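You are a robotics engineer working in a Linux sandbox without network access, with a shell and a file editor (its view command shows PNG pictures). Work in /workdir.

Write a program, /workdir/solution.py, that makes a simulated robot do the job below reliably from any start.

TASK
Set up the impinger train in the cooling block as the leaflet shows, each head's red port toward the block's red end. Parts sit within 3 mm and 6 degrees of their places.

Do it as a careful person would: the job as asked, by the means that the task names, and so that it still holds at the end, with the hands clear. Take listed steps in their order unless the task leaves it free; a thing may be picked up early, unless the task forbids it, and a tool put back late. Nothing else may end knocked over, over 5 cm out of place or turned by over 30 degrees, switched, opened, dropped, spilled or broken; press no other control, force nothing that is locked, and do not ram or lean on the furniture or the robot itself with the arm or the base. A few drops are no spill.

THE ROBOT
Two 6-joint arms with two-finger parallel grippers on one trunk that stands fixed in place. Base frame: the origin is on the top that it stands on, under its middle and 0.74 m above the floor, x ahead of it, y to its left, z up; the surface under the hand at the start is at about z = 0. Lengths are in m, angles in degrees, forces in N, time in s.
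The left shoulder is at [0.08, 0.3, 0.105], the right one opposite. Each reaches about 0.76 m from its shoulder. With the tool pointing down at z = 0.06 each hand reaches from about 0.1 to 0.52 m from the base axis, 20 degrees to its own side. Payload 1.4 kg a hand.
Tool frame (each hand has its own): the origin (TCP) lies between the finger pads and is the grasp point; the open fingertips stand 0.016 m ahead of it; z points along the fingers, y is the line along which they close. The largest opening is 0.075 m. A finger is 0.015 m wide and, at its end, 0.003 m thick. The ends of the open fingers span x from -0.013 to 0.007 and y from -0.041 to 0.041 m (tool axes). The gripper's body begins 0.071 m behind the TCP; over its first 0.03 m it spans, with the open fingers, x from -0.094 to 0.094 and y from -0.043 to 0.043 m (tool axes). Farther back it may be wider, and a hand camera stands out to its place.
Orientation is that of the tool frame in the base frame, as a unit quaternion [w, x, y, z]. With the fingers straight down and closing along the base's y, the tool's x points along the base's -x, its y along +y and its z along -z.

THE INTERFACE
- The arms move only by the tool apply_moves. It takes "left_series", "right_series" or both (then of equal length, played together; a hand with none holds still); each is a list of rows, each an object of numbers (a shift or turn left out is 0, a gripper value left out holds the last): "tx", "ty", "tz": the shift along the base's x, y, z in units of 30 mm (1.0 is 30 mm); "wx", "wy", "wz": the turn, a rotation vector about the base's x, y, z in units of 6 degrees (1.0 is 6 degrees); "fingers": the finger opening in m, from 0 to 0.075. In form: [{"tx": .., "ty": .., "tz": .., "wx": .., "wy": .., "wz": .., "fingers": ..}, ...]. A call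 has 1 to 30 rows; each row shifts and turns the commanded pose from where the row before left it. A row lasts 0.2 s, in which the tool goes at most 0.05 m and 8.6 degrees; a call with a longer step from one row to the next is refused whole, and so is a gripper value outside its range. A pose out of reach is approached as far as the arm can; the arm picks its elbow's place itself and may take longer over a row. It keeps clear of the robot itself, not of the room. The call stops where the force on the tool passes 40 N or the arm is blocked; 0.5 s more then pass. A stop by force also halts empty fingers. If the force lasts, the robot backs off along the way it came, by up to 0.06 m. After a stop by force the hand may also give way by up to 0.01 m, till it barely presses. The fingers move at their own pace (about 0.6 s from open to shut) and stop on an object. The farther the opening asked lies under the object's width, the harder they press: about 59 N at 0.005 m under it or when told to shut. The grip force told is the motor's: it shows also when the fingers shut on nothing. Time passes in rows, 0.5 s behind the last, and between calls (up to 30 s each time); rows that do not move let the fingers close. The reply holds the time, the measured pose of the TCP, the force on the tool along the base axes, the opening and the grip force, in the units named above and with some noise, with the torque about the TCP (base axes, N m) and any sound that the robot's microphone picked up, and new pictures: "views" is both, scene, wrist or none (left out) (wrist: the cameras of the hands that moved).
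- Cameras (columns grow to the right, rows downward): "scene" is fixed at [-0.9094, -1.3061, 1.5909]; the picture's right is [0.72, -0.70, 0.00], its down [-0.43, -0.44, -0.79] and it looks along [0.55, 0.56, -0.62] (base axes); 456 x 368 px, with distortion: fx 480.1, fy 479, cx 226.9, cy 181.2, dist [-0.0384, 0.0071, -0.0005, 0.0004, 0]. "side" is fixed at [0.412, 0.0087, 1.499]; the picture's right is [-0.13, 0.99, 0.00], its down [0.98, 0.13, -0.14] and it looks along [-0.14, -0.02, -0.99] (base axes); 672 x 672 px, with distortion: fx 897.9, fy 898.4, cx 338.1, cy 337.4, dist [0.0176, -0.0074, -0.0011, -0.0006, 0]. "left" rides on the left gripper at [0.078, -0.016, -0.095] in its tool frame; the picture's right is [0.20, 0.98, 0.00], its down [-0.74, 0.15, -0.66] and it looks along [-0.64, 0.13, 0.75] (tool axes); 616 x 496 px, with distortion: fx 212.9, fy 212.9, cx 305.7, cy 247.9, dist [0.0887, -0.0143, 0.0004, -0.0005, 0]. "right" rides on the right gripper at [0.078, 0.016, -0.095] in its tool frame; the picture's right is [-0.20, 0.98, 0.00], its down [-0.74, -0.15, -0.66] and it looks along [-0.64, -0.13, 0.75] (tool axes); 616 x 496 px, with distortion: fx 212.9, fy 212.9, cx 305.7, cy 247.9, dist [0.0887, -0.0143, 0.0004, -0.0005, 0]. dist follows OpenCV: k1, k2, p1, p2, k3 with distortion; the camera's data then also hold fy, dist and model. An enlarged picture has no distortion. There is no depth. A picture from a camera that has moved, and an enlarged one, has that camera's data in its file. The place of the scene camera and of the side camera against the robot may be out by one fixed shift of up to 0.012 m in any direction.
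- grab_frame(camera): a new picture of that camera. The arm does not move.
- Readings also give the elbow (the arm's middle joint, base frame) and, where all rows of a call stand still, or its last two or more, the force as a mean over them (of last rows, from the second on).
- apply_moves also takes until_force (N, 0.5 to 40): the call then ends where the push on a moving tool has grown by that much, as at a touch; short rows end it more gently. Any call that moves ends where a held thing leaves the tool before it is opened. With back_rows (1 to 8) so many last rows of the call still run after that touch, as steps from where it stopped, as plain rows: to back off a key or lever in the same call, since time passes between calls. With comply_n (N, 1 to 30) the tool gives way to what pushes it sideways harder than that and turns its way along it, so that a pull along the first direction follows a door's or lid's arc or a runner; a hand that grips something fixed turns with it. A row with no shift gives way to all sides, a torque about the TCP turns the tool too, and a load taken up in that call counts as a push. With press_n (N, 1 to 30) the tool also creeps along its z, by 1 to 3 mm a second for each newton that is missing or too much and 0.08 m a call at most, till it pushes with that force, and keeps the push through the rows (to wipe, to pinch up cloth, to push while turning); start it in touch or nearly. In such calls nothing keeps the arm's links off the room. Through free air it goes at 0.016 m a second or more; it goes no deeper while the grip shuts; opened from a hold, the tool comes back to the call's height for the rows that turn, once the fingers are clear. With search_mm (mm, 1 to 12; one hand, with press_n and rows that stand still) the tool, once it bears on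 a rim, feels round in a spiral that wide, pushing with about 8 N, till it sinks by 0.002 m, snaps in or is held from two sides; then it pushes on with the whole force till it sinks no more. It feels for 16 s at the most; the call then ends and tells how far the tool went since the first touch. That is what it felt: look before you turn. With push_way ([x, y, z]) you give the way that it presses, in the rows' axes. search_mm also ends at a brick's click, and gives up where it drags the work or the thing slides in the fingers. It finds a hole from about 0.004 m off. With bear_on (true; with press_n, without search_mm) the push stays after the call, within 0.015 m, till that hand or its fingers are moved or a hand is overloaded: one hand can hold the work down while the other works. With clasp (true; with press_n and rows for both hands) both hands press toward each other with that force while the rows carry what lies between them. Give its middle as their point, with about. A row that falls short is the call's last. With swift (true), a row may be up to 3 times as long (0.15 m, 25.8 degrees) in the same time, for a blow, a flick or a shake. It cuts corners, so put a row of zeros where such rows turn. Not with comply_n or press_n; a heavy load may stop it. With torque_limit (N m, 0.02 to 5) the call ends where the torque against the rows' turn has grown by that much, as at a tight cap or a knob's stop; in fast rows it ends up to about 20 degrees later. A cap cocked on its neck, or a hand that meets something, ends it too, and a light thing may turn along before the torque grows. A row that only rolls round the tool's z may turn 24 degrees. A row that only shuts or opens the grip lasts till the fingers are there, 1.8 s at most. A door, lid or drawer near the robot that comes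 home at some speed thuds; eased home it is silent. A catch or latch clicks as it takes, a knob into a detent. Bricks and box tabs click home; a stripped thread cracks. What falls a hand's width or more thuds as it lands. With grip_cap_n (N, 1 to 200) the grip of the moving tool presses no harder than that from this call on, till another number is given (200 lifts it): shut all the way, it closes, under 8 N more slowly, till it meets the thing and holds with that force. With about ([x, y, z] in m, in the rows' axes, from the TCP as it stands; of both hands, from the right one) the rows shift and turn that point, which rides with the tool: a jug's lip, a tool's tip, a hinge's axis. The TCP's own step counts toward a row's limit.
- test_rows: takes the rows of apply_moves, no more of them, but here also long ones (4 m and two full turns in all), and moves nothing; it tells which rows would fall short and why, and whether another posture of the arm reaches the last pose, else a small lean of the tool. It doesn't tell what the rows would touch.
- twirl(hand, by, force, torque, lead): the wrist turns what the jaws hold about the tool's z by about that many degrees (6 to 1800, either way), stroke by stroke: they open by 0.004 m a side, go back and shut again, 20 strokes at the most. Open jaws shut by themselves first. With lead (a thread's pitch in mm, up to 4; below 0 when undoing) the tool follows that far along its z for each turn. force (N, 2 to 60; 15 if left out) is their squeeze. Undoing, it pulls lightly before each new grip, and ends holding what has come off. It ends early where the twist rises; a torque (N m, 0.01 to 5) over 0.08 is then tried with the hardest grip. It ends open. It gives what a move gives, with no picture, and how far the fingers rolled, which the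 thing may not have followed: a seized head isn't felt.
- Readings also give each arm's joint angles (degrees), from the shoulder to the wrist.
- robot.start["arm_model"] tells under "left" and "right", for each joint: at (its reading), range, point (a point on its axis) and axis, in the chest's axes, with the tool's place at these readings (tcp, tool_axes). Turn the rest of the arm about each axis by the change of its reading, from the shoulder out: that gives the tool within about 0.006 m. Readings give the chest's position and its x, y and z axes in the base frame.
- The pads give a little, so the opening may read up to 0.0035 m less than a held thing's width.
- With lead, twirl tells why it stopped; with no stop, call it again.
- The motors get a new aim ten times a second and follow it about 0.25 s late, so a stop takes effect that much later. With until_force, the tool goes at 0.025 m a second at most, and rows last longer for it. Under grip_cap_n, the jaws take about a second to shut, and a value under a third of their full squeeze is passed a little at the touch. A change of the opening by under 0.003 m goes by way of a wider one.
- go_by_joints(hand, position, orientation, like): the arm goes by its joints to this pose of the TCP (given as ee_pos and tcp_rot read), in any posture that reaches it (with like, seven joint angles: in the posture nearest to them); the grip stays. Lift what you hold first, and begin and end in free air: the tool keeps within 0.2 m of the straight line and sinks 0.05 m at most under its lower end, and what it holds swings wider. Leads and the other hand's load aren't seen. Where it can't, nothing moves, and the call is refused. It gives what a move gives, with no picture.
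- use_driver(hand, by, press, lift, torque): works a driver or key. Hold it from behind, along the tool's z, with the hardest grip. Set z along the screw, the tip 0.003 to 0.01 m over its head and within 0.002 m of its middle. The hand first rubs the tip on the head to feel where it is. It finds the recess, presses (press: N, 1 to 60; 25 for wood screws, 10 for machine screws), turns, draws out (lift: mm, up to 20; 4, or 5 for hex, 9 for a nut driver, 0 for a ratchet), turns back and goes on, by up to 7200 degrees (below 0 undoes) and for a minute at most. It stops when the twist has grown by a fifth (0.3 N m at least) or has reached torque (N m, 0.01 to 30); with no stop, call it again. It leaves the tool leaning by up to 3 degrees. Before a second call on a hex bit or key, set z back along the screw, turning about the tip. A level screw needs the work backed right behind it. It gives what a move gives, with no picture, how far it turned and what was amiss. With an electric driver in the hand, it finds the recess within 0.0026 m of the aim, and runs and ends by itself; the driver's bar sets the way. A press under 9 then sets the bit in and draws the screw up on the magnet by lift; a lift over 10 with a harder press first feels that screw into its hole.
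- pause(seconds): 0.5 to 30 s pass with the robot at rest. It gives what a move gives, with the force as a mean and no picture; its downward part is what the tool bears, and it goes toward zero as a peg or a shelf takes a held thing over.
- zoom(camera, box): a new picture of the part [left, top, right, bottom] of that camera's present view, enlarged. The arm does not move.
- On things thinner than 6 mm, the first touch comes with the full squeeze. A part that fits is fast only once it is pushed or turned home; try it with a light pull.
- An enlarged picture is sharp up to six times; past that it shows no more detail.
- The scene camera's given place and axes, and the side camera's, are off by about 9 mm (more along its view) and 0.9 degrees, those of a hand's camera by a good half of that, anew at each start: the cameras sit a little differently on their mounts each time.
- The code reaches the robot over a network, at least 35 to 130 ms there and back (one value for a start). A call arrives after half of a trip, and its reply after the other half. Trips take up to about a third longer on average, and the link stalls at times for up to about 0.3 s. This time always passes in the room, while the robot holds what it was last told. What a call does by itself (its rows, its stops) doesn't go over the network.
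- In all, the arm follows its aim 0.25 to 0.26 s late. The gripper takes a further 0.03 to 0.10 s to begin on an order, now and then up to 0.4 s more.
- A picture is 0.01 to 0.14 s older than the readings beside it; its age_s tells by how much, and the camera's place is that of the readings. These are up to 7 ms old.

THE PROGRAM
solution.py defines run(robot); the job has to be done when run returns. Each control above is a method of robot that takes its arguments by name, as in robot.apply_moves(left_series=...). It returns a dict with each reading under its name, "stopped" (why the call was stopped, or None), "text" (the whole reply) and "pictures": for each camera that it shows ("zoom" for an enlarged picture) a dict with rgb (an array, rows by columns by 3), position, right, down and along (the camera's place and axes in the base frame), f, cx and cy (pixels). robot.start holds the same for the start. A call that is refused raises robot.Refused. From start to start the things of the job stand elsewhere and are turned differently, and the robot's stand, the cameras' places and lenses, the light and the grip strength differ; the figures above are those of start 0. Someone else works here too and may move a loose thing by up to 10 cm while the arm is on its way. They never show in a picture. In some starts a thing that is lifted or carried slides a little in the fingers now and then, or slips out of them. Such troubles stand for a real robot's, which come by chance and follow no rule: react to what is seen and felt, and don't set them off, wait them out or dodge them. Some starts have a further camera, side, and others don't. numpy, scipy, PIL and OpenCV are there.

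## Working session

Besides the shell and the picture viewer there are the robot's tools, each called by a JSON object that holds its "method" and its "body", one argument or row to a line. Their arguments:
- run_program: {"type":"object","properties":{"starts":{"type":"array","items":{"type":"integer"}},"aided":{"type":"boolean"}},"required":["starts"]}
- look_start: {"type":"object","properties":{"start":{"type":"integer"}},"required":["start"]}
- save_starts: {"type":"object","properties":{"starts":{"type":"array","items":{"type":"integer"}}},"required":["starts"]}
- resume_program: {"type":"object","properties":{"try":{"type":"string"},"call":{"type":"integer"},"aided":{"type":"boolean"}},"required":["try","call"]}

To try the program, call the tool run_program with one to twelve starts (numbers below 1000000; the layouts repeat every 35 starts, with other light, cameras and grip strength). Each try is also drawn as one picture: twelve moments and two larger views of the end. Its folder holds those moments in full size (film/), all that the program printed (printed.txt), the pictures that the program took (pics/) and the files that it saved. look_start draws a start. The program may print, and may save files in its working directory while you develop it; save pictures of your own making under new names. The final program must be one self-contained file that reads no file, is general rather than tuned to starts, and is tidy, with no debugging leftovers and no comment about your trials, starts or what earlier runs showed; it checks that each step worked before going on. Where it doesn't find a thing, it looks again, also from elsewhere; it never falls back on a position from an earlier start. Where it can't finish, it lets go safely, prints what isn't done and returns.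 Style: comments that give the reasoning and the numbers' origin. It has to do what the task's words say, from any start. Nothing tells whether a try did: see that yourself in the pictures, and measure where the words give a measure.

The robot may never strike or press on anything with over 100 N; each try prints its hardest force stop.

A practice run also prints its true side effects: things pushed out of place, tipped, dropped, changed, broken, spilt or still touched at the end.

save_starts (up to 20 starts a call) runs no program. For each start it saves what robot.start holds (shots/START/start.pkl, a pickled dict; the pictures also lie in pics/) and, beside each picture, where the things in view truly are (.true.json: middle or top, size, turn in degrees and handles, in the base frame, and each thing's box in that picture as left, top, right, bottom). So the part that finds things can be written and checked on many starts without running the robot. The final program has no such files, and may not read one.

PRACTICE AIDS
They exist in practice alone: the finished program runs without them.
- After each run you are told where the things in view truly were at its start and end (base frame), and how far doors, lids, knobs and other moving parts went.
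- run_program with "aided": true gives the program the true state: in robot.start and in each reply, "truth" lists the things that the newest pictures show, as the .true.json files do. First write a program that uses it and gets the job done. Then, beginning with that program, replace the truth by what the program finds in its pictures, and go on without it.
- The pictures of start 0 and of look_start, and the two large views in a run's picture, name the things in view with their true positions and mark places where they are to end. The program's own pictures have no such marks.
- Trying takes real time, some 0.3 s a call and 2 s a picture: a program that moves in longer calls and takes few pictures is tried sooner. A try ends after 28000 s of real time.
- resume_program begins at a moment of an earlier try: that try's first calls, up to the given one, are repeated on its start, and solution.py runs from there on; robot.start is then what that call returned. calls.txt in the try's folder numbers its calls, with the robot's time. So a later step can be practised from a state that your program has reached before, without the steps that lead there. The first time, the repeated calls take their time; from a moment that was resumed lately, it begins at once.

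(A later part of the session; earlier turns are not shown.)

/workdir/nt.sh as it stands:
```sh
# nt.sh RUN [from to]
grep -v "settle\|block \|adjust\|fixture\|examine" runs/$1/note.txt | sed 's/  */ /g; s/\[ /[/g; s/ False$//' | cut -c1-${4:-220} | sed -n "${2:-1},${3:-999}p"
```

```bash
cd /workdir; cat src/30_things.py src/50_arm.py
```

```text
# ---------------------------------------------------------------------------
# The kit. Sizes (mm) are measured from enlarged pictures of its parts.
# ---------------------------------------------------------------------------

WELLS = (105, 35, -35, -105)  # along the block, from its red end
WELL_FLOOR, BOTTLE_TALL = 6, 105
HEAD_SEAT = 21  # from a head's top face to the underside of its flange
PORT, PORT_DEEP = 10.5, 12  # a port's distance from the head's axis, and its depth
LEG = 35 - PORT  # a bridge reaches from one head's port to the next one's


def block_shape():
    """Origin under its middle, x toward the red end."""
    shape = Shape(3).box([0, 0, 20], [300, 60, 40], ANY).box([0, 0, 3], [344, 24, 6])
    for x in WELLS:
        shape.ring([x, 0, 40], 17.8, ANY)
    shape.dabs([[140, 0, 40]], RED).dabs([[-140, 0, 40]], BLUE)
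    return shape.stripe([140, 0, 40], [0, 26, 0], [-6, 0, 0], RED).stripe([-140, 0, 40], [0, 26, 0], [-6, 0, 0], BLUE)


def stand_shape():
    shape = Shape(4).box([0, 0, 3], [240, 72, 6], SLATE).box([0, 0, 94], [240, 46, 4], SLATE)
    for x in (-118, 118):
        shape.box([x, 0, 49], [4, 46, 86], SLATE)
    for x in (-87, -29, 29, 87):
        shape.ring([x, 0, 96], 13, SLATE, inside=False)
    return shape.dabs([[x, y, 96] for y in (0, -16, 16) for x in (58, -58, 0, 110, -110)], SLATE)


def rack_shape():
    """The dark bar with holes for the small fittings."""
    shape = Shape(4).box([0, 0, 10], [330, 44, 20], DARK)
    return shape.dabs([[x, y, 20] for y in (-12, 12) for x in (75, -75, 0, 155, -155)], DARK)


def leaflet_shape():
    """An A3 board that leans back by 28 degrees on its prop. Origin in the middle of its foot."""
    lean = axis_rot(1, 28 * DEG)
    shape = Shape(6).box(lean @ [2, 0, 148.5] + [0, 0, 3], [4, 420, 297], WHITE, lean)
    shape.box([125, 0, 45], [136, 340, 90]).box([40, 0, 18], [36, 340, 36])
    return shape.dabs([lean @ [0, y, z] for z in (30, 150, 280) for y in (100, -100, 195, -195)], WHITE)


def bottle_shape(colour):
    """Origin in the middle of its bottom."""
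    shape = Shape(2).turned(0, 42, 15.8, 16, ANY, "low").turned(42, 94, 16.1, 16.1, colour)
    shape.turned(94, BOTTLE_TALL, 16, 16, ANY, "high").ring(EZ * (BOTTLE_TALL - 0.25), 12.9, ANY)
    shape.ring(EZ * 42, 16.1, colour, None, inside=False).ring(EZ * 94, 16.1, colour, None)
    return shape.dabs([EZ * z for z in (68, 56, 80, 48, 87)], colour, skin=16.2)


def head_shape():
    """Origin in the middle of its top face, x toward the red port."""
    shape = Shape().box([0, 0, -8.5], [42, 21, 17], PALE).turned(-HEAD_SEAT, -17, 18, 18, PALE, "low high")
    shape.turned(-28.3, -HEAD_SEAT, 12.6, 12.6, PALE).turned(-32, -28.3, 10.5, 12.6, PALE, "low")
    shape.turned(-98.5, -32, 2.9, 2.9, PALE).turned(-107, -98.5, 1.1, 2.9, PALE, "low")
    shape.dabs([EZ * z for z in (-70, -24, -95, -45, -82, -57)], WHITE).dabs([EY * 8, -EY * 8], WHITE, EZ)
    for x, colour in ((PORT, RED), (-PORT, BLUE)):
        shape.ring([x, 0, 0], 9.5, colour).ring([x, 0, 0], 5.85, colour, inside=False)
        shape.dabs([[x + 7.7 * np.cos(a), 7.7 * np.sin(a), 0] for a in np.arange(6) * np.pi / 3], colour, EZ)
        for side in (1, -1):
            shape.stripe([x, side * 10.5, -12.6], [-side * 8, 0, 0], [0, 0, 0.5], colour)
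    return shape


def bridge_shape():
    """Origin between the ends of its legs."""
    shape = Shape(1).box([0, 0, 40], [24, 13, 13], GREEN, rounded=1)
    bend = np.linspace(0, np.pi / 2, 5)
    for side in (1, -1):
        run = [[side * LEG, 0, 1.5]] + [[side * (LEG - 11 + 11 * np.cos(a)), 0, 29 + 11 * np.sin(a)] for a in bend]
        shape.cone([side * LEG, 0, 0], run[0], 3, 4, ANY).ring([side * LEG, 0, 0], 3, ANY, -EZ, 0.67)
        for a, b in zip(run, run[1:]):
            shape.cone(a, b, 4, 4, ANY)
    return shape.dabs([[x, 0, 40] for x in (0, -8, 8)], GREEN)


def spigot(colour):
    return Shape(1).turned(0, 1.6, 2.8, 4, colour, "low").turned(1.6, PORT_DEEP, 4, 4, colour)


def nozzle_shape():
    shape = spigot(RED).turned(PORT_DEEP, 29, 7.5, 7.5, RED, "low").turned(29, 42.5, 7.5, 11, RED, "high")
    return shape.dabs([EZ * z for z in (24, 33, 15, 7)], RED)


def nipple_shape():
    shape = spigot(BLUE).turned(PORT_DEEP, 25, 8, 8, BLUE, "low high")
    shape.turned(25, 37, 3.9, 3.9, BLUE).turned(37, 42, 3.9, 2.85, BLUE, "high")
    return shape.dabs([EZ * z for z in (19, 27, 13, 7, 35)], BLUE)


def turns(step, upto=360):
    return axis_rot(2, np.arange(0, upto, step) * DEG)


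def attitudes(step, tilts=(0,), rolls=(0,), upto=360):
    """Rotations: rolled about the own axis, tipped over by a tilt, and turned on the bench in steps (degrees)."""
    return np.concatenate([turns(step, upto) @ axis_rot(0, tilt * DEG) @ axis_rot(2, roll * DEG)
                           for tilt in tilts for roll in rolls])


def finger_back(z):
    """A finger is a wedge: its front is straight at x = 6.5 mm, and this is its back."""
    return np.interp(z, [-52, -46, -36, -20, 0, 16], [-94, -70, -53, -37, -19, -5.5])


FINGER_FACE = np.array([[x, 0, z] for z in np.arange(17.5, -50, -2) for x in np.arange(8, finger_back(z) - 3, -2)]) * MM


def grips(centre, closing, width, leans, depths, cost=0.0):
    """Grips that close along one line of a part: (tool pose in the part's frame, width, cost) each.

    The tool leans round that line; at lean 0 it points down the part. A depth
    is how far (mm) ahead of the TCP, toward the fingertips, the line lies.
    """
    closing = unit(closing)
    ahead = -EZ if abs(closing[2]) < 0.5 else EY
    upright = np.c_[np.cross(closing, ahead), closing, ahead]
    return [(pose(upright @ axis_rot(1, -lean * DEG), np.multiply(centre, MM)) @ pose(position=-EZ * depth * MM),
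             width * MM, cost + (depth / 10) ** 2) for lean in leans for depth in depths]


class Kind:
    """One sort of thing: its shape, the turns that leave it the same, how it may rest and how it may be held."""

    def __init__(self, name, shape, alike, rests, holds=(), steady=(), fine=6, crisp=0.65, twins=(), patch_widths=(1, 1)):
        self.name, self.shape, self.alike = name, shape.done(), pose(alike)
        self.rests, self.steady = self.on_bench(rests), self.on_bench(steady)
        holds = [hold for hold in holds if self.pads_bear(*hold[:2])]
        self.grips, self.widths, self.grip_costs = (np.array([hold[k] for hold in holds]) for k in range(3))
        if holds:  # a camera that looks along a held part cannot tell how it leans
            self.grip_costs += 1.5 * ramp(norm(unit(self.grips[:, :3] @ [0.078, 0, -0.095, 1] - self.shape.middle)[:, :2]), 0.45, 0.15)
        self.fine = fine * MM  # the step in which pictures are searched for it
        self.crisp = crisp  # the share of its edges that a picture usually shows
        self.colour, self.patch_widths = int(self.shape.paint[0, 7]), patch_widths
        self.twins = [pose(), *twins]  # poses that are easily taken for each other

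    def pads_bear(self, tool, width):
        """Whether nothing wider than the place of the grip comes between the fingers, or within 1.5 mm of that."""
        aside = EY * (width / 2 + 0.6 * MM)
        return self.shape.distance(apply(tool, np.r_[FINGER_FACE + aside, FINGER_FACE - aside])).min() > 0

    def on_bench(self, groups):
        rotations = np.concatenate([np.zeros((0, 3, 3)), *groups])
        return pose(rotations, -(rotations @ self.shape.corners.T)[:, 2].min(1)[:, None] * EZ)


class Step:
    """One step of the leaflet. The train is the block followed by the parts that are set up so far."""

    def __init__(self, kind, mouths, sunk, enters, clears):
        self.kind = kind
        self.mouths = [(k, np.multiply(place, MM)) for k, place in mouths]  # which member of the train, and where on it
        self.sunk = sunk * MM  # how far the seated part's origin is under the mouth
        self.enters, self.clears = enters * MM, clears * MM  # heights over the seat where the close fit begins, and where it is out

    def hosts(self, train):
        return [train[k] for k, _ in self.mouths]

    def openings(self, train):
        return np.array([apply(train[k].pose, place) for k, place in self.mouths])

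    def seat(self, train):
        """The part's pose when seated: upright like the block, and along it or along its two mouths."""
        mouths, axes = self.openings(train), train[0].pose[:3, :3]
        along = (mouths[0] - mouths[-1]) @ axes + 1e-9 * EX
        return pose(axes @ axis_rot(2, np.arctan2(along[1], along[0])), mouths.mean(0) - axes[:, 2] * self.sunk)


def end_for_end(middle):
    return pose(axis_rot(0, np.pi), EZ * 2 * middle * MM)


ROUND, TWOFOLD, ONE_WAY = turns(15), turns(180), turns(360)
LEANS, ALL_ROUND = range(-90, 91, 15), range(-180, 180, 15)

BLOCK = Kind("cooling block", block_shape(), ONE_WAY, [turns(3)], fine=5, twins=pose(TWOFOLD[1:]))
STAND = Kind("head stand", stand_shape(), TWOFOLD, [turns(3, 180)])
RACK = Kind("fittings rack", rack_shape(), TWOFOLD, [turns(2.5, 180)])
LEAFLET = Kind("leaflet", leaflet_shape(), ONE_WAY, [axis_rot(2, np.arange(-45, 46, 3) * DEG)], fine=10)
BLUE_BOTTLE, YELLOW_BOTTLE, ORANGE_BOTTLE = BOTTLES = [
    Kind(name + " bottle", bottle_shape(colour), ROUND, [attitudes(360), attitudes(8, [90])],
         grips([0, 0, 90], EY, 32, LEANS, [2, 7]), [attitudes(360)], fine=2, crisp=0.68, twins=[end_for_end(67.5)])
    for name, colour in (("blue", BLUE), ("yellow", YELLOW), ("orange", ORANGE))]
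# A head lies on its flange, alone or with its tip or its top edge down, or it leans on something.
HEAD = Kind("head", head_shape(), ONE_WAY,
            [attitudes(8, [77, 90, 104, 117, 132], [-30, 0, 30, 90]), attitudes(15, [180], upto=180)],
            [hold for side in (1, -1) for hold in grips([0, 0, -8.5], EX * side, 42, ALL_ROUND, [4, 9])
             + grips([0, 0, -6], EY * side, 21, LEANS, [9], 0.3) + grips([0, 0, -19], EY * side, 36, ALL_ROUND, [8], 0.8)]
            + [hold for turn in ROUND for z, depth in ((-43, 9), (-54, 10), (-66, 10), (-79, 11), (-92, 12))
               for hold in grips([0, 0, z], turn[0], 6, [*range(-150, -29, 15), *range(30, 151, 15)], [depth], -z / 60 - 0.3)],
            [attitudes(30, [90], [0, 180])], fine=2.5, crisp=0.83, twins=pose(turns(30)[1:]), patch_widths=(10 * MM, 45 * MM))
BRIDGE = Kind("bridge", bridge_shape(), TWOFOLD, [attitudes(8, [0, 180], upto=180), attitudes(8, [20, 86])],
              grips([0, 0, 40], EY, 13, LEANS, [4, 9]) + grips([0, 0, 24], EX, 2 * LEG + 8, LEANS, [12, 14.5], 1)
              + [hold for side in (1, -1) for hold in grips([0, 0, 40], EZ * side, 13, range(-30, 31, 15), [11.5], 1)],
              [attitudes(30, upto=180), attitudes(30, [86])], fine=1.8, crisp=0.62)
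NOZZLE = Kind("nozzle", nozzle_shape(), ROUND, [attitudes(360, [0, 180]), attitudes(10, [83])],
              grips([0, 0, 19], EY, 15, ALL_ROUND, [8, 11, 13]) + grips([0, 0, 42], EY, 22, ALL_ROUND, [6, 10], 0.8),
              [attitudes(360), attitudes(30, [83])], fine=1.5, crisp=0.7)
NIPPLE = Kind("nipple", nipple_shape(), ROUND, [attitudes(360), attitudes(10, [90])],
              grips([0, 0, 18.5], EY, 16, ALL_ROUND, [7, 10, 13]) + grips([0, 0, 33], EY, 7.8, LEANS, [9, 12], 0.2),
              [attitudes(360), attitudes(30, [90])], fine=1.5,
              twins=[end_for_end(18.5)])
# The leaflet's steps in their order: bottles from the red end, heads, bridges, inlet and outlet.
STEPS = ([Step(kind, [(0, [x, 0, 40])], 40 - WELL_FLOOR, 34, 34) for kind, x in zip([BLUE_BOTTLE, *BOTTLES], WELLS)]
         + [Step(HEAD, [(k, [0, 0, BOTTLE_TALL])], -HEAD_SEAT, 11, 86) for k in (1, 2, 3, 4)]
         + [Step(BRIDGE, [(k, [-PORT, 0, 0]), (k + 1, [PORT, 0, 0])], *[PORT_DEEP] * 3) for k in (5, 6, 7)]
         + [Step(NOZZLE, [(5, [PORT, 0, 0])], *[PORT_DEEP] * 3), Step(NIPPLE, [(8, [-PORT, 0, 0])], *[PORT_DEEP] * 3)])
PARTS = [step.kind for step in STEPS]


# ---------------------------------------------------------------------------
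# Cameras and arms
# ---------------------------------------------------------------------------

class Trouble(Exception):
    """A step did not work. The job goes on from what can be seen afterwards."""


def squared_up(rotation):
    u, _, v = np.linalg.svd(rotation)
    return u @ v


def told_pose(picture):
    return pose(squared_up(np.transpose([picture[axis] for axis in ("right", "down", "along")])), picture["position"])


class Camera:
    """A camera that is fixed in the room, or one that rides on an arm."""

    def __init__(self, robot, name, arms):
        self.robot, self.name, self.arms = robot, name, arms
        self.arm = next((arm for arm in arms if arm.side == name), None)
        first = robot.start["pictures"][name]
        self.lens = np.array([[first["f"], 0, first["cx"]], [0, first.get("fy", first["f"]), first["cy"]], [0, 0, 1]])
        self.distortion = np.array(first.get("dist", np.zeros(5)), float)
        self.blank, self.gains, self.place = first["rgb"], white_balance(first["rgb"]), told_pose(first)

    def outlook(self, q=None):
        """What the camera would see (with its arm at q), without taking a picture."""
        postures = [q if arm is self.arm and q is not None else arm.q for arm in self.arms]
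        place = self.place
        if self.arm:
            place = self.arm.chain.tool(postures[self.arms.index(self.arm)]) @ self.arm.mount
        robot = np.concatenate([arm.balls(q, arm.opening) for arm, q in zip(self.arms, postures)])
        # An enlarged picture has no distortion, which costs it up to a tenth of the field.
        return View(self.blank, self.lens[0, 0] * (1 + max(self.distortion[0], 0)), self.lens[:2, 2], place, robot)

    def look(self, points):
        """An enlarged picture that takes in these points, or None if they are out of sight."""
        outlook = self.outlook()
        local = apply(inverse(outlook.pose), points)
        flat = np.clip(local / np.maximum(local[:, 2:], 0.01), -1.5, 1.5) * [1, 1, 0] + EZ
        pixels = cv2.projectPoints(flat, np.zeros(3), np.zeros(3), self.lens, self.distortion)[0][:, 0]
        low, high = np.clip([pixels.min(0) - 2, pixels.max(0) + 3], 0, outlook.size)
        if (high - low).min() < 8:
            return None
        half = outlook.size / 2 * max(((high - low) / outlook.size).max(), 1 / 6)  # six times is as sharp as it gets
        middle = np.clip((low + high) / 2, half, outlook.size - half)
        box = [int(round(edge)) for edge in np.r_[middle - half, middle + half]]
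        picture = self.robot.zoom(camera=self.name, box=box)["pictures"]["zoom"]
        rgb = cv2.transform(picture["rgb"], np.diag(self.gains))
        view = View(rgb, picture["f"], (picture["cx"], picture["cy"]), self.place)
        view.screens, view.camera, view.told = outlook.screens, self, told_pose(picture)
        if self.arm:
            view.pose = self.arm.camera_pose(view.told)
        return view


class Arm:
    """An arm in true coordinates: its readings corrected by each joint's slip and by the shift of its foot."""

    def __init__(self, robot, side):
        self.robot, self.side, self.way = robot, side, 1 if side == "left" else -1
        self.told, self.chain = Chain(side, robot.start), Chain(side, robot.start)
        right, along = [0.2029 * self.way, 0.9792, 0], [-0.6430, 0.1333 * self.way, 0.7542]
        self.told_mount = pose(squared_up(np.c_[right, np.cross(along, right), along]), [0.0779, -0.0161 * self.way, -0.0949])
        self.palm = np.r_[PALM, CAMERA_CASE[:1] if side == "left" else CAMERA_CASE[1:]]
        self.mount = self.told_mount
        self.load, self.grip, self.width = None, None, 0  # what it holds, the tool's pose on that, and how wide it is there
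        self.correct(np.zeros(6), np.zeros(3))
        self.take_in(robot.start)

    def correct(self, slip, shift):
        self.slip, self.chain.foot = slip, self.told.foot + shift
        self.chain.low, self.chain.high = self.told.low + np.maximum(slip, 0), self.told.high + np.minimum(slip, 0)

    def realign(self, base):
        self.chain.base = base
        if self.load:
            self.load.pose = self.tool @ inverse(self.grip)

    def take_in(self, reply):
        w, x, y, z = reply[self.side + "_tcp_rot"]
        self.reading = pose(Rotation.from_quat([x, y, z, w]).as_matrix(), reply[self.side + "_ee_pos"])
        self.opening = reply[self.side + "_width"]

    @property
    def q(self):
        return self.told.solve(self.reading)[0] + self.slip

    @property
    def tool(self):
        return self.chain.tool(self.q)

    @property
    def parked(self):
        """High up and turned outward, where it hides little of the bench."""
        return np.array([70 * self.way, -10, 85, 78, 0, 0]) * DEG

    def camera_pose(self, told):
        return self.chain.tool(self.told.solve(told @ inverse(self.told_mount))[0] + self.slip) @ self.mount

    def balls(self, q, opening):
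        """The arm's bulk: its links from the foot out, its palm, its fingers."""
        links = self.chain.links(q)
        return np.concatenate([placed(links[..., k, :, :], balls) for k, balls in enumerate(LINKS)]
                              + [placed(links[..., 6, :, :], balls) for balls in (self.palm, jaw_balls(opening))], -2)

    def play(self, postures, opening=None, **options):
        """One row to each posture. Rows count from the present reading, so a miss is made up by the next call."""
        tools = [self.reading, *self.told.tool(np.asarray(postures) - self.slip)]
        steps = [gap(a, b) / np.repeat([30 * MM, 6 * DEG], 3) for a, b in zip(tools, tools[1:])]
        rows = [dict(zip(("tx", "ty", "tz", "wx", "wy", "wz"), step.tolist())) for step in steps]
        if opening is not None:
            rows[0]["fingers"] = float(np.clip(opening, 0, WIDE_OPEN))
        for first in range(0, len(rows), 30):
            reply = self.robot.apply_moves(**{self.side + "_series": rows[first:first + 30]}, **options)
            self.take_in(reply)
            self.realign(self.chain.base)
            if reply["stopped"]:
                raise Trouble(f"the {self.side} arm was stopped: {reply['stopped']}")

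    def set_jaws(self, opening, **options):
        self.play([self.q], opening, **options)

    def follow(self, route, opening=None):
        """Go through the postures of a route, slowly at its corners: the arm lags and would cut them."""
        postures = []
        for a, b in zip([self.q, *route], route):
            tools = self.chain.tool(np.linspace(a, b, 11))
            steps = np.array([gap(*pair) for pair in zip(tools, tools[1:])])
            rows = 10 * max(norm(steps[:, :3]).max() / (40 * MM), norm(steps[:, 3:]).max() / (7.5 * DEG))
            paces = np.r_[0.3, 0.65, np.ones(max(0, int(np.ceil(rows - 1.9)))), 0.65, 0.3]
            postures += [a + (b - a) * share for share in np.cumsum(paces) / paces.sum()]
        self.realign(pose())
        self.play(postures, opening)

    def slide(self, *targets, pace=8 * MM):
        """Go straight to a tool pose, or through several."""
        tools = []
        for start, target in zip([self.tool, *targets], targets):
            step = gap(start, target)
            rows = int(np.ceil(max(norm(step[:3]) / pace, norm(step[3:]) / (3 * DEG), 0.1)))
            tools += [nudged(start, step * (k + 1) / rows) for k in range(rows)]
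        postures, room = self.chain.solve(np.array(tools))
        if room[-1] < -1 * DEG:
            raise Trouble(f"the {self.side} arm does not reach there")
        self.play(postures)

    def wriggle(self, target, radius, pace):
        """Go to a tool pose in small level circles, a turn in six rows, so that a part finds its way off a chamfer."""
        step = gap(self.tool, target)
        rows = np.arange(1, norm(step[:3]) / pace + 5)
        sway = axis_rot(2, rows * np.pi / 3)[:, 0] * radius * np.minimum(np.minimum(rows, rows[-1] - rows) / 3, 1)[:, None]
        self.slide(*[shifted(nudged(self.tool, step * min(row / (rows[-1] - 3), 1)), by) for row, by in zip(rows, sway)])

    def settle(self, target, within, tries=4):
        """Slide to a tool pose and make up for what the joints' friction leaves undone."""
        for _ in range(tries):
            self.slide(target)
            miss = gap(self.tool, target)
            NOTE("    settle", miss / U6)
            if norm(miss[:3]) < within and norm(miss[3:]) < 1.5 * DEG:
                return
            if norm(miss[:3]) > 8 * MM:
                raise Trouble(f"something holds the {self.side} hand back")
```

```bash
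cd /workdir; cat exp/dev.py; cat tmp/sh.py tmp/pl.py tmp/ed.py; cat res.sh
```

```text
import pickle,time,json,glob,sys,os
np.set_printoptions(precision=2,suppress=True,linewidth=170)
U6=np.r_[[MM]*3,[DEG]*3]
def mont(ims,cols):
    h=max(i.shape[0] for i in ims);w=max(i.shape[1] for i in ims)
    o=np.zeros(((len(ims)+cols-1)//cols*h,cols*w,3),np.uint8)
    for k,i in enumerate(ims): o[k//cols*h:k//cols*h+i.shape[0],k%cols*w:k%cols*w+i.shape[1]]=i
    return o
def mkview(p): 
    T=pose(np.array([p['right'],p['down'],p['along']]).T,p['position']); u,_,vt=np.linalg.svd(T[:3,:3]); T[:3,:3]=u@vt
    return View(p['rgb'],p['f'],[p['cx'],p['cy']],T)
def overlay(view,bodies,size=None,crop=None,others=(),text=None,balls=False):
    lo,hi=np.zeros(2),view.size*1.
    if crop is not None:
        uv=view.project(np.concatenate([b.corners for b in crop])); uv=np.clip(uv,0,view.size); c=(uv.min(0)+uv.max(0))/2; h=(uv.max(0)-uv.min(0)).max()*.58+4; lo,hi=c-h,c+h
    k=1 if size is None else size/(hi-lo).max()
    im=cv2.warpAffine(view.level(0),np.array([[k,0,-lo[0]*k],[0,k,-lo[1]*k]]),tuple(int(x+.5) for x in (hi-lo)*k),flags=cv2.INTER_CUBIC)[:,:,::-1].copy()
    for b in bodies:
        e=Edges(b,view,list(bodies)+list(others),.001)
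        if e.count:
            for p,a in zip((e.pixels-lo)*k,e.agreement()): cv2.circle(im,tuple(int(x*16) for x in p),12,(0,255,0) if a>.4 else (255,0,255),-1,cv2.LINE_AA,4)
    if balls:
        g=np.stack(np.meshgrid(np.arange(0,im.shape[1],2),np.arange(0,im.shape[0],2)),-1)
        m=view.blocked(view.eye+3*view.rays(g.reshape(-1,2)/k+lo)).reshape(g.shape[:2]).astype('u1')
        cv2.drawContours(im,[c*2 for c in cv2.findContours(m,cv2.RETR_LIST,cv2.CHAIN_APPROX_NONE)[0]],-1,(0,255,255))
    if text: cv2.putText(im,text,(3,14),0,.45,(0,0,0),3); cv2.putText(im,text,(3,14),0,.45,(0,255,255),1)
    return im
def undist(p):
    K=np.array([[p['f'],0,p['cx']],[0,p['fy'],p['cy']],[0,0,1]]); K2=K.copy(); K2[1,1]=p['f']
    return mkview({**p,'rgb':cv2.undistort(p['rgb'],K,np.array(p['dist']),None,K2)})
DEV=dict(n=0,robot=None,t0=time.time(),dir='.',t=0,keep=True)
def NOTE(*a):
    with open(DEV['dir']+'/note.txt','a') as f:
        print('%4.0f %4.0f %3.0f c%d'%(DEV['t'],time.time()-DEV['t0'],time.process_time(),DEV.get('calls',0)),*[('%.2f'%x if isinstance(x,float) else x) for x in a],file=f)
KINDS={k.name:k for k in globals().values() if isinstance(k,Kind)}
def pack(bodies): return [(b.kind.name,b.pose) for b in bodies]
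def unpack(L): return [Body(KINDS[k],T) for k,T in L]
def SHOW(view,bodies,text='',others=()):
    DEV['n']+=1; n=DEV['n']; d=DEV['dir']+'/v'; os.makedirs(d,exist_ok=True)
    if not hasattr(view,'saved'): view.saved=n; cv2.imwrite(f'{d}/{n}.png',view.level(0)[:,:,::-1],[cv2.IMWRITE_PNG_COMPRESSION,1])
    pickle.dump(dict(pic=view.saved,f=view.f,centre=view.centre,pose=view.pose,screens=view.screens.astype('f4'),cam=view.camera.name,bodies=pack(bodies),others=pack([o for o in others if o not in bodies]),text=text),open(f'{d}/{n}.pkl','wb'))
    return f'#{n}'
def load(run,n):
    d=glob.glob(f'/workdir/runs/{run}')[0]+'/v'; m=pickle.load(open(f'{d}/{n}.pkl','rb'))
    v=View(cv2.imread(f"{d}/{m['pic']}.png")[:,:,::-1].copy(),m['f'],m['centre'],m['pose']); v.screens=m['screens'].astype(float); v.name=m['cam']
    return v,unpack(m['bodies']),unpack(m['others']),m['text']
def watchdog(seconds):
    import threading,traceback
    main=threading.current_thread().ident
    def bite():
        print('WATCHDOG'); traceback.print_stack(sys._current_frames()[main],file=sys.stdout); sys.stdout.flush(); os._exit(1)
    t=threading.Timer(seconds,bite); t.daemon=True; t.start()
class OutOfTime(BaseException): pass
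class Spy:
    """logs every call; ends the run cleanly when real time is up"""
    def __init__(s,robot,limit): s.r=robot; s.start=robot.start; s.Refused=robot.Refused; s.limit=limit; s.f=open('moves.pkl','wb'); watchdog(limit+120); cv2.setNumThreads(1)
    def __getattr__(s,name):
        def call(**kw):
            if time.time()-DEV['t0']>s.limit: raise OutOfTime()
            r=getattr(s.r,name)(**kw); DEV['t']=r.get('t',DEV['t']); DEV['calls']=DEV.get('calls',0)+1; DEV['last']=r
            pickle.dump((name,kw,{k:v for k,v in r.items() if k!='pictures'}),s.f); s.f.flush()
            return r
        return call
def SAVE(job):
    b=job.bench
    with open(DEV['dir']+'/states.pkl','ab') as f:
        pickle.dump(dict(call=DEV.get('calls',0),things=pack(b.things),train=[b.things.index(t) for t in job.train],arms=[(a.slip,a.chain.foot-a.told.foot,a.mount,a.load and b.things.index(a.load),a.grip,a.reading,a.opening) for a in b.arms],cams={c.name:c.place for c in b.cameras},unknown=[(u.shape.low,u.shape.high) for u in b.unknown]),f)
def records(path):
    out=[]
    with open(glob.glob(path)[0],'rb') as f:
        try:
            while True: out.append(pickle.load(f))
        except (EOFError,pickle.UnpicklingError): return out
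def restore(job,st):
    b=job.bench; b.things=unpack(st['things']); b.block=next(t for t in b.things if t.kind is BLOCK)
    for a,(slip,shift,mount,load,grip,reading,opening) in zip(b.arms,st['arms']):
        a.correct(slip,shift); a.mount=mount; a.load=b.things[load] if load else None; a.grip=grip; a.reading=reading; a.opening=opening; a.width=opening+.002
    b.cameras=[c for c in b.cameras if c.name in st['cams']]
    for c in b.cameras: c.place=st['cams'][c.name]
    b.unknown=[slab(*u) for u in st['unknown']]
    job.planner=Planner(b); job.train=job.planner.train; job.train[:]=[b.things[i] for i in st['train']]
from lib import *
size=int(sys.argv[1]); cols=int(sys.argv[2]); ims=[]
for a in sys.argv[3:]:
    if '_' in a: run=a.replace('_','_start') if 'start' not in a else a; continue
    crop=a.endswith('c'); raw=a.endswith('r'); al=a.endswith('a'); a=a.rstrip('cra')
    ns=range(int(a.split('-')[0]),int(a.split('-')[-1])+1)
    for n in ns:
        v,b,o,t=load(run,n); ims.append(overlay(v,[] if raw else b+[x for x in o if al],size,b[:1] if crop else None,o,f'{n} {v.name} {t}',balls=al))
cv2.imwrite('/workdir/tmp/o.png',mont(ims,cols))
from lib import *
class R: pass
def planner(run):
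    s=int(run.split('start')[1]); r=R(); r.start=pickle.load(open(f'../shots/{s%35}/start.pkl','rb'))
    b=Bench(r); b.things=unpack(pickle.load(open(f'../runs/{run}/things.pkl','rb'))[0]); b.block=next(t for t in b.things if t.kind is BLOCK)
    b.search=lambda:0; b.survey(); return Planner(b)
def full(H):
    ik=np.isfinite(H.cost).sum()
    for _ in range(9):
        H2=H.cost.copy(); done=H.way>=0; H.cost[done]=np.inf; H.check(np.arange(H.cost.shape[1])); H.cost[done]=H2[done]
    return ik
def gname(kind,g):
    G=kind.grips[g]; return '%d:%d'%(round(kind.widths[g]/MM),round(angle_between(G[:3,2],-EZ)/DEG))
def report(H,kind,tag):
    ik=full(H); c=H.cost.min(0); d={}
    for g in np.flatnonzero(np.isfinite(c)): d[gname(kind,g)]=min(d.get(gname(kind,g),99),c[g])
    print(tag,H.room.arm.side,'ik',ik,'ok',np.isfinite(H.cost).sum(),' '.join('%s=%.1f'%kv for kv in sorted(d.items())))
def why(room,tool,opening):
    q,reach=room.arm.chain.solve(tool); balls=room.arm.balls(q,opening)[4:]
    o=[(getattr(getattr(t,'kind',0),'name','arm'),round(clearance(balls,[t]).min()/MM,1),int(clearance(balls,[t]).argmin())+4) for t in room.obstacles]
    return np.round(q/DEG),round(reach/DEG),[x for x in o if x[1]<10],round((balls[:,2]-balls[:,3]).min()/MM,1)
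def job_at(run,call=None):
    s=int(run.split('start')[1]); r=R(); r.start=pickle.load(open(f'../shots/{s if s<40 else s%35}/start.pkl','rb'))
    job=Job(r); S=records(f'/workdir/runs/{run}/states.pkl'); st=[x for x in S if call is None or x['call']<=call][-1] if call!=0 else S[0]; restore(job,st); DEV['dir']='/workdir/tmp'; return job
def sub(f,a,b,n=1):
    f='/workdir/src/'+f if not f.startswith('/') else f
    import glob; f=glob.glob(f+'*')[0]
    s=open(f).read(); assert s.count(a)>=1,(f,a); assert n==0 or s.count(a)==1,('many',f,a); open(f,'w').write(s.replace(a,b))
def between(f,a,b,new):
    f='/workdir/src/'+f if not f.startswith('/') else f
    import glob; f=glob.glob(f+'*')[0]
    s=open(f).read(); i=s.index(a); j=len(s) if b is None else s.index(b,i); open(f,'w').write(s[:i]+new+s[j:])
# usage: res.sh RUN CALL [LIMIT]
(cat exp/e7.py; echo "RUN='$1'; CALL=$2; START=int(RUN.split('start')[1]); LIMIT=${3:-900}") > tmp/e.py; sh build.sh tmp/e.py
```

```bash
cd /workdir; sh nt.sh 017_start8 1 999 200 | tail -60
```

```text
 102 177 19 c62 confirm fittings rack 1.07 [-2.19 0.2 -1.16 0.18 -0.07 0.11] #41
 104 182 20 c64 inspect right 0.95 ['#42', '#43']
 112 191 20 c66 inspect left 1.01 ['#44', '#45']
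 119 200 21 c69 inspect left 0.82 ['#46', '#47']
 122 204 21 c71 inspect left 0.97 ['#48', '#49']
 128 222 25 c76 inspect right 0.93 ['#52', '#53']
 132 228 26 c78 inspect right 0.97 ['#54', '#55']
 139 246 28 c84 inspect left 1.05 ['#59', '#60']
 142 250 29 c86 inspect left 1.06 ['#61', '#62']
 149 270 32 c93 inspect left 0.99 ['#65', '#66']
 149 272 32 c94 inspect left 1.11 ['#67', '#68']
 166 297 34 c104 inspect left 0.75 ['#70', '#71']
 166 300 35 c104 TAKE head [459.63 29.91 8.34] left cost 2.44 w 42 [-33. 35. 82. 40. 16. 57.] [45. 77.94 60. ]
 171 311 37 c106 again 0.89 [-0.5 -0.14 -0.93 0.28 -0.3 -0.04] ['#72']
 180 320 37 c113 width 41.60 [0.16 -0.11 -1.54 -0.37 0.33 -0.24]
 184 328 37 c115 refit 0 0.85 [-1.06 0.33 0.52 0.12 0.81 -0.16] #73
 184 329 38 c115 DOWN head [340.03 249.55 18. ] cost 1.02 [-15. 2. 124. 50. 15. 74.]
 188 336 38 c117 refit 0 0.86 [-1.45 1.06 0.78 0.02 -3.88 -0.22] #74
 197 351 38 c125 inspect left 1.03 ['#75']
 197 351 38 c125 TAKE blue bottle [266.86 292.73 47.96] left cost 0.05 w 32 [-4. -21. 129. 58. 1. 3.] [0. 0. 60.]
 201 360 39 c128 again 1.04 [0.75 0.26 1.07 0.44 -0.31 0.2 ] ['#76', '#77']
 205 364 39 c132 width 30.80 [-0.59 0.34 -0.96 0.14 -0.07 -0.06]
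 208 369 39 c134 refit 0 1.01 [0.23 -0.72 -0.55 0.95 -0.02 -0.26] #78
 208 369 39 c134 INSERT 1 blue bottle cost 0.00 facing -150 [-35. 17. 90. 59. -5. -25.]
 211 376 39 c136 refit 0 0.99 [0.16 -0.75 -0.05 -0. 0.12 -0. ] #79
 211 379 39 c138 refit 0 1.04 [0.02 0.06 0.12 -0.08 0.09 0.02]
 211 379 39 c138 measure [1.04 1.32] [1.33 1.28] off [1.68 1.65 52.53] tilt 0.5 arm [2.02 -0.1 3.74] yaw [] left#80 side#81
 219 398 39 c146 refit 0 0.98 [-0.96 -0.21 -0.97 0.13 -0.21 -0.04]
 219 398 39 c146 measure [0.96 1.29] [1.28 1.27 1.29] off [-0.87 -1.4 39.87] tilt 0.2 arm [1.03 -1.8 3.95] yaw [] left#82 right#83 side#84
 219 398 39 c146 aim 1.65 0.20
 227 409 39 c149 in [0.03 0.32 -1.58 -0.27 0.12 -0.14] [1.7, -1.5, 1.1]
 233 420 39 c150 home [-0.96 -0.08 1.46 -0.28 -0.12 0.13] [0.1, -0.2, 2.6] 
 236 425 40 c154 refit 0 0.94 [1.01 0.9 -1.64 0.25 0.13 0.08]
 236 425 40 c154 measure [0.94 1.26] [1.29 1.19] off [0.16 0.48 -0.09] tilt 0.0 arm [1.14 -1.97 3.43] yaw [] left#85 right#86
 236 425 40 c154 TAKE blue bottle [454.09 257.24 49.72] left cost 0.08 w 32 [-7. 20. 88. 57. 0. 0.] [0. 0. 60.]
 240 432 40 c158 again 0.27 [87.29 5.4 19.55 5.96 -94.49 -0.18] ['#87', '#88']
 243 435 40 c160 inspect left 0.34 ['#89']
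 243 435 40 c160 TROUBLE the blue bottle was not where it had been
 256 454 41 c168 inspect left 0.30 ['#91', '#92']
 261 463 42 c174 inspect left 0.84 ['#94', '#95']
 261 464 43 c174 TAKE blue bottle [453.37 258.06 48.04] left cost 0.26 w 32 [-7. 21. 86. 60. -8. -35.] [0. 0. 60.]
 265 470 43 c177 again 0.27 [76.46 -50.04 21.22 -46.59 -76.78 -0.92] ['#96', '#97']
 270 476 43 c179 inspect left 1.03 ['#98']
 270 476 43 c179 TROUBLE the blue bottle was not where it had been
 270 476 43 c179 TAKE blue bottle [450.93 255.02 49.23] left cost 0.27 w 32 [-8. 20. 87. 60. 9. 33.] [0. 0. 60.]
 275 483 43 c182 again 0.34 [72.06 58.49 20.01 55.02 -70.22 -0.4 ] ['#99', '#100']
 280 488 44 c184 inspect left 0.29 ['#101']
 280 488 44 c184 TROUBLE the blue bottle was not where it had been
 288 502 45 c191 inspect left 0.50 ['#103', '#104']
 294 509 45 c193 inspect right 0.97 ['#105', '#106']
 294 509 45 c193 TAKE blue bottle [455.07 254.59 52.7 ] left cost 0.46 w 32 [-1. 18. 91. 60. -28. -69.] [0. 0. 60.]
 298 514 45 c196 again 0.32 [-8.4 14.43 15.47 91.9 20.64 0.33] ['#107', '#108']
 301 517 45 c198 inspect left 0.47 ['#109']
 304 521 46 c200 inspect right 0.89 ['#110', '#111']
 304 521 46 c200 TROUBLE the blue bottle was not where it had been
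 304 521 46 c200 TAKE blue bottle [456.11 254.69 54.09] left cost 0.43 w 32 [-14. 17. 93. 57. 27. 62.] [0. 0. 60.]
 318 534 46 c205 again 0.36 [-13.59 -14.15 15.46 -81.9 43.59 0.26] ['#112', '#113']
 321 539 46 c207 inspect left 1.00 ['#114']
 321 539 46 c207 TROUBLE the blue bottle was not where it had been
 321 539 46 c207 END 1
```

```bash
cd /workdir/tmp; python3 sh.py 400 4 017_8 87 88 89 96 98 99 107 112
```

```text
(no output)
```

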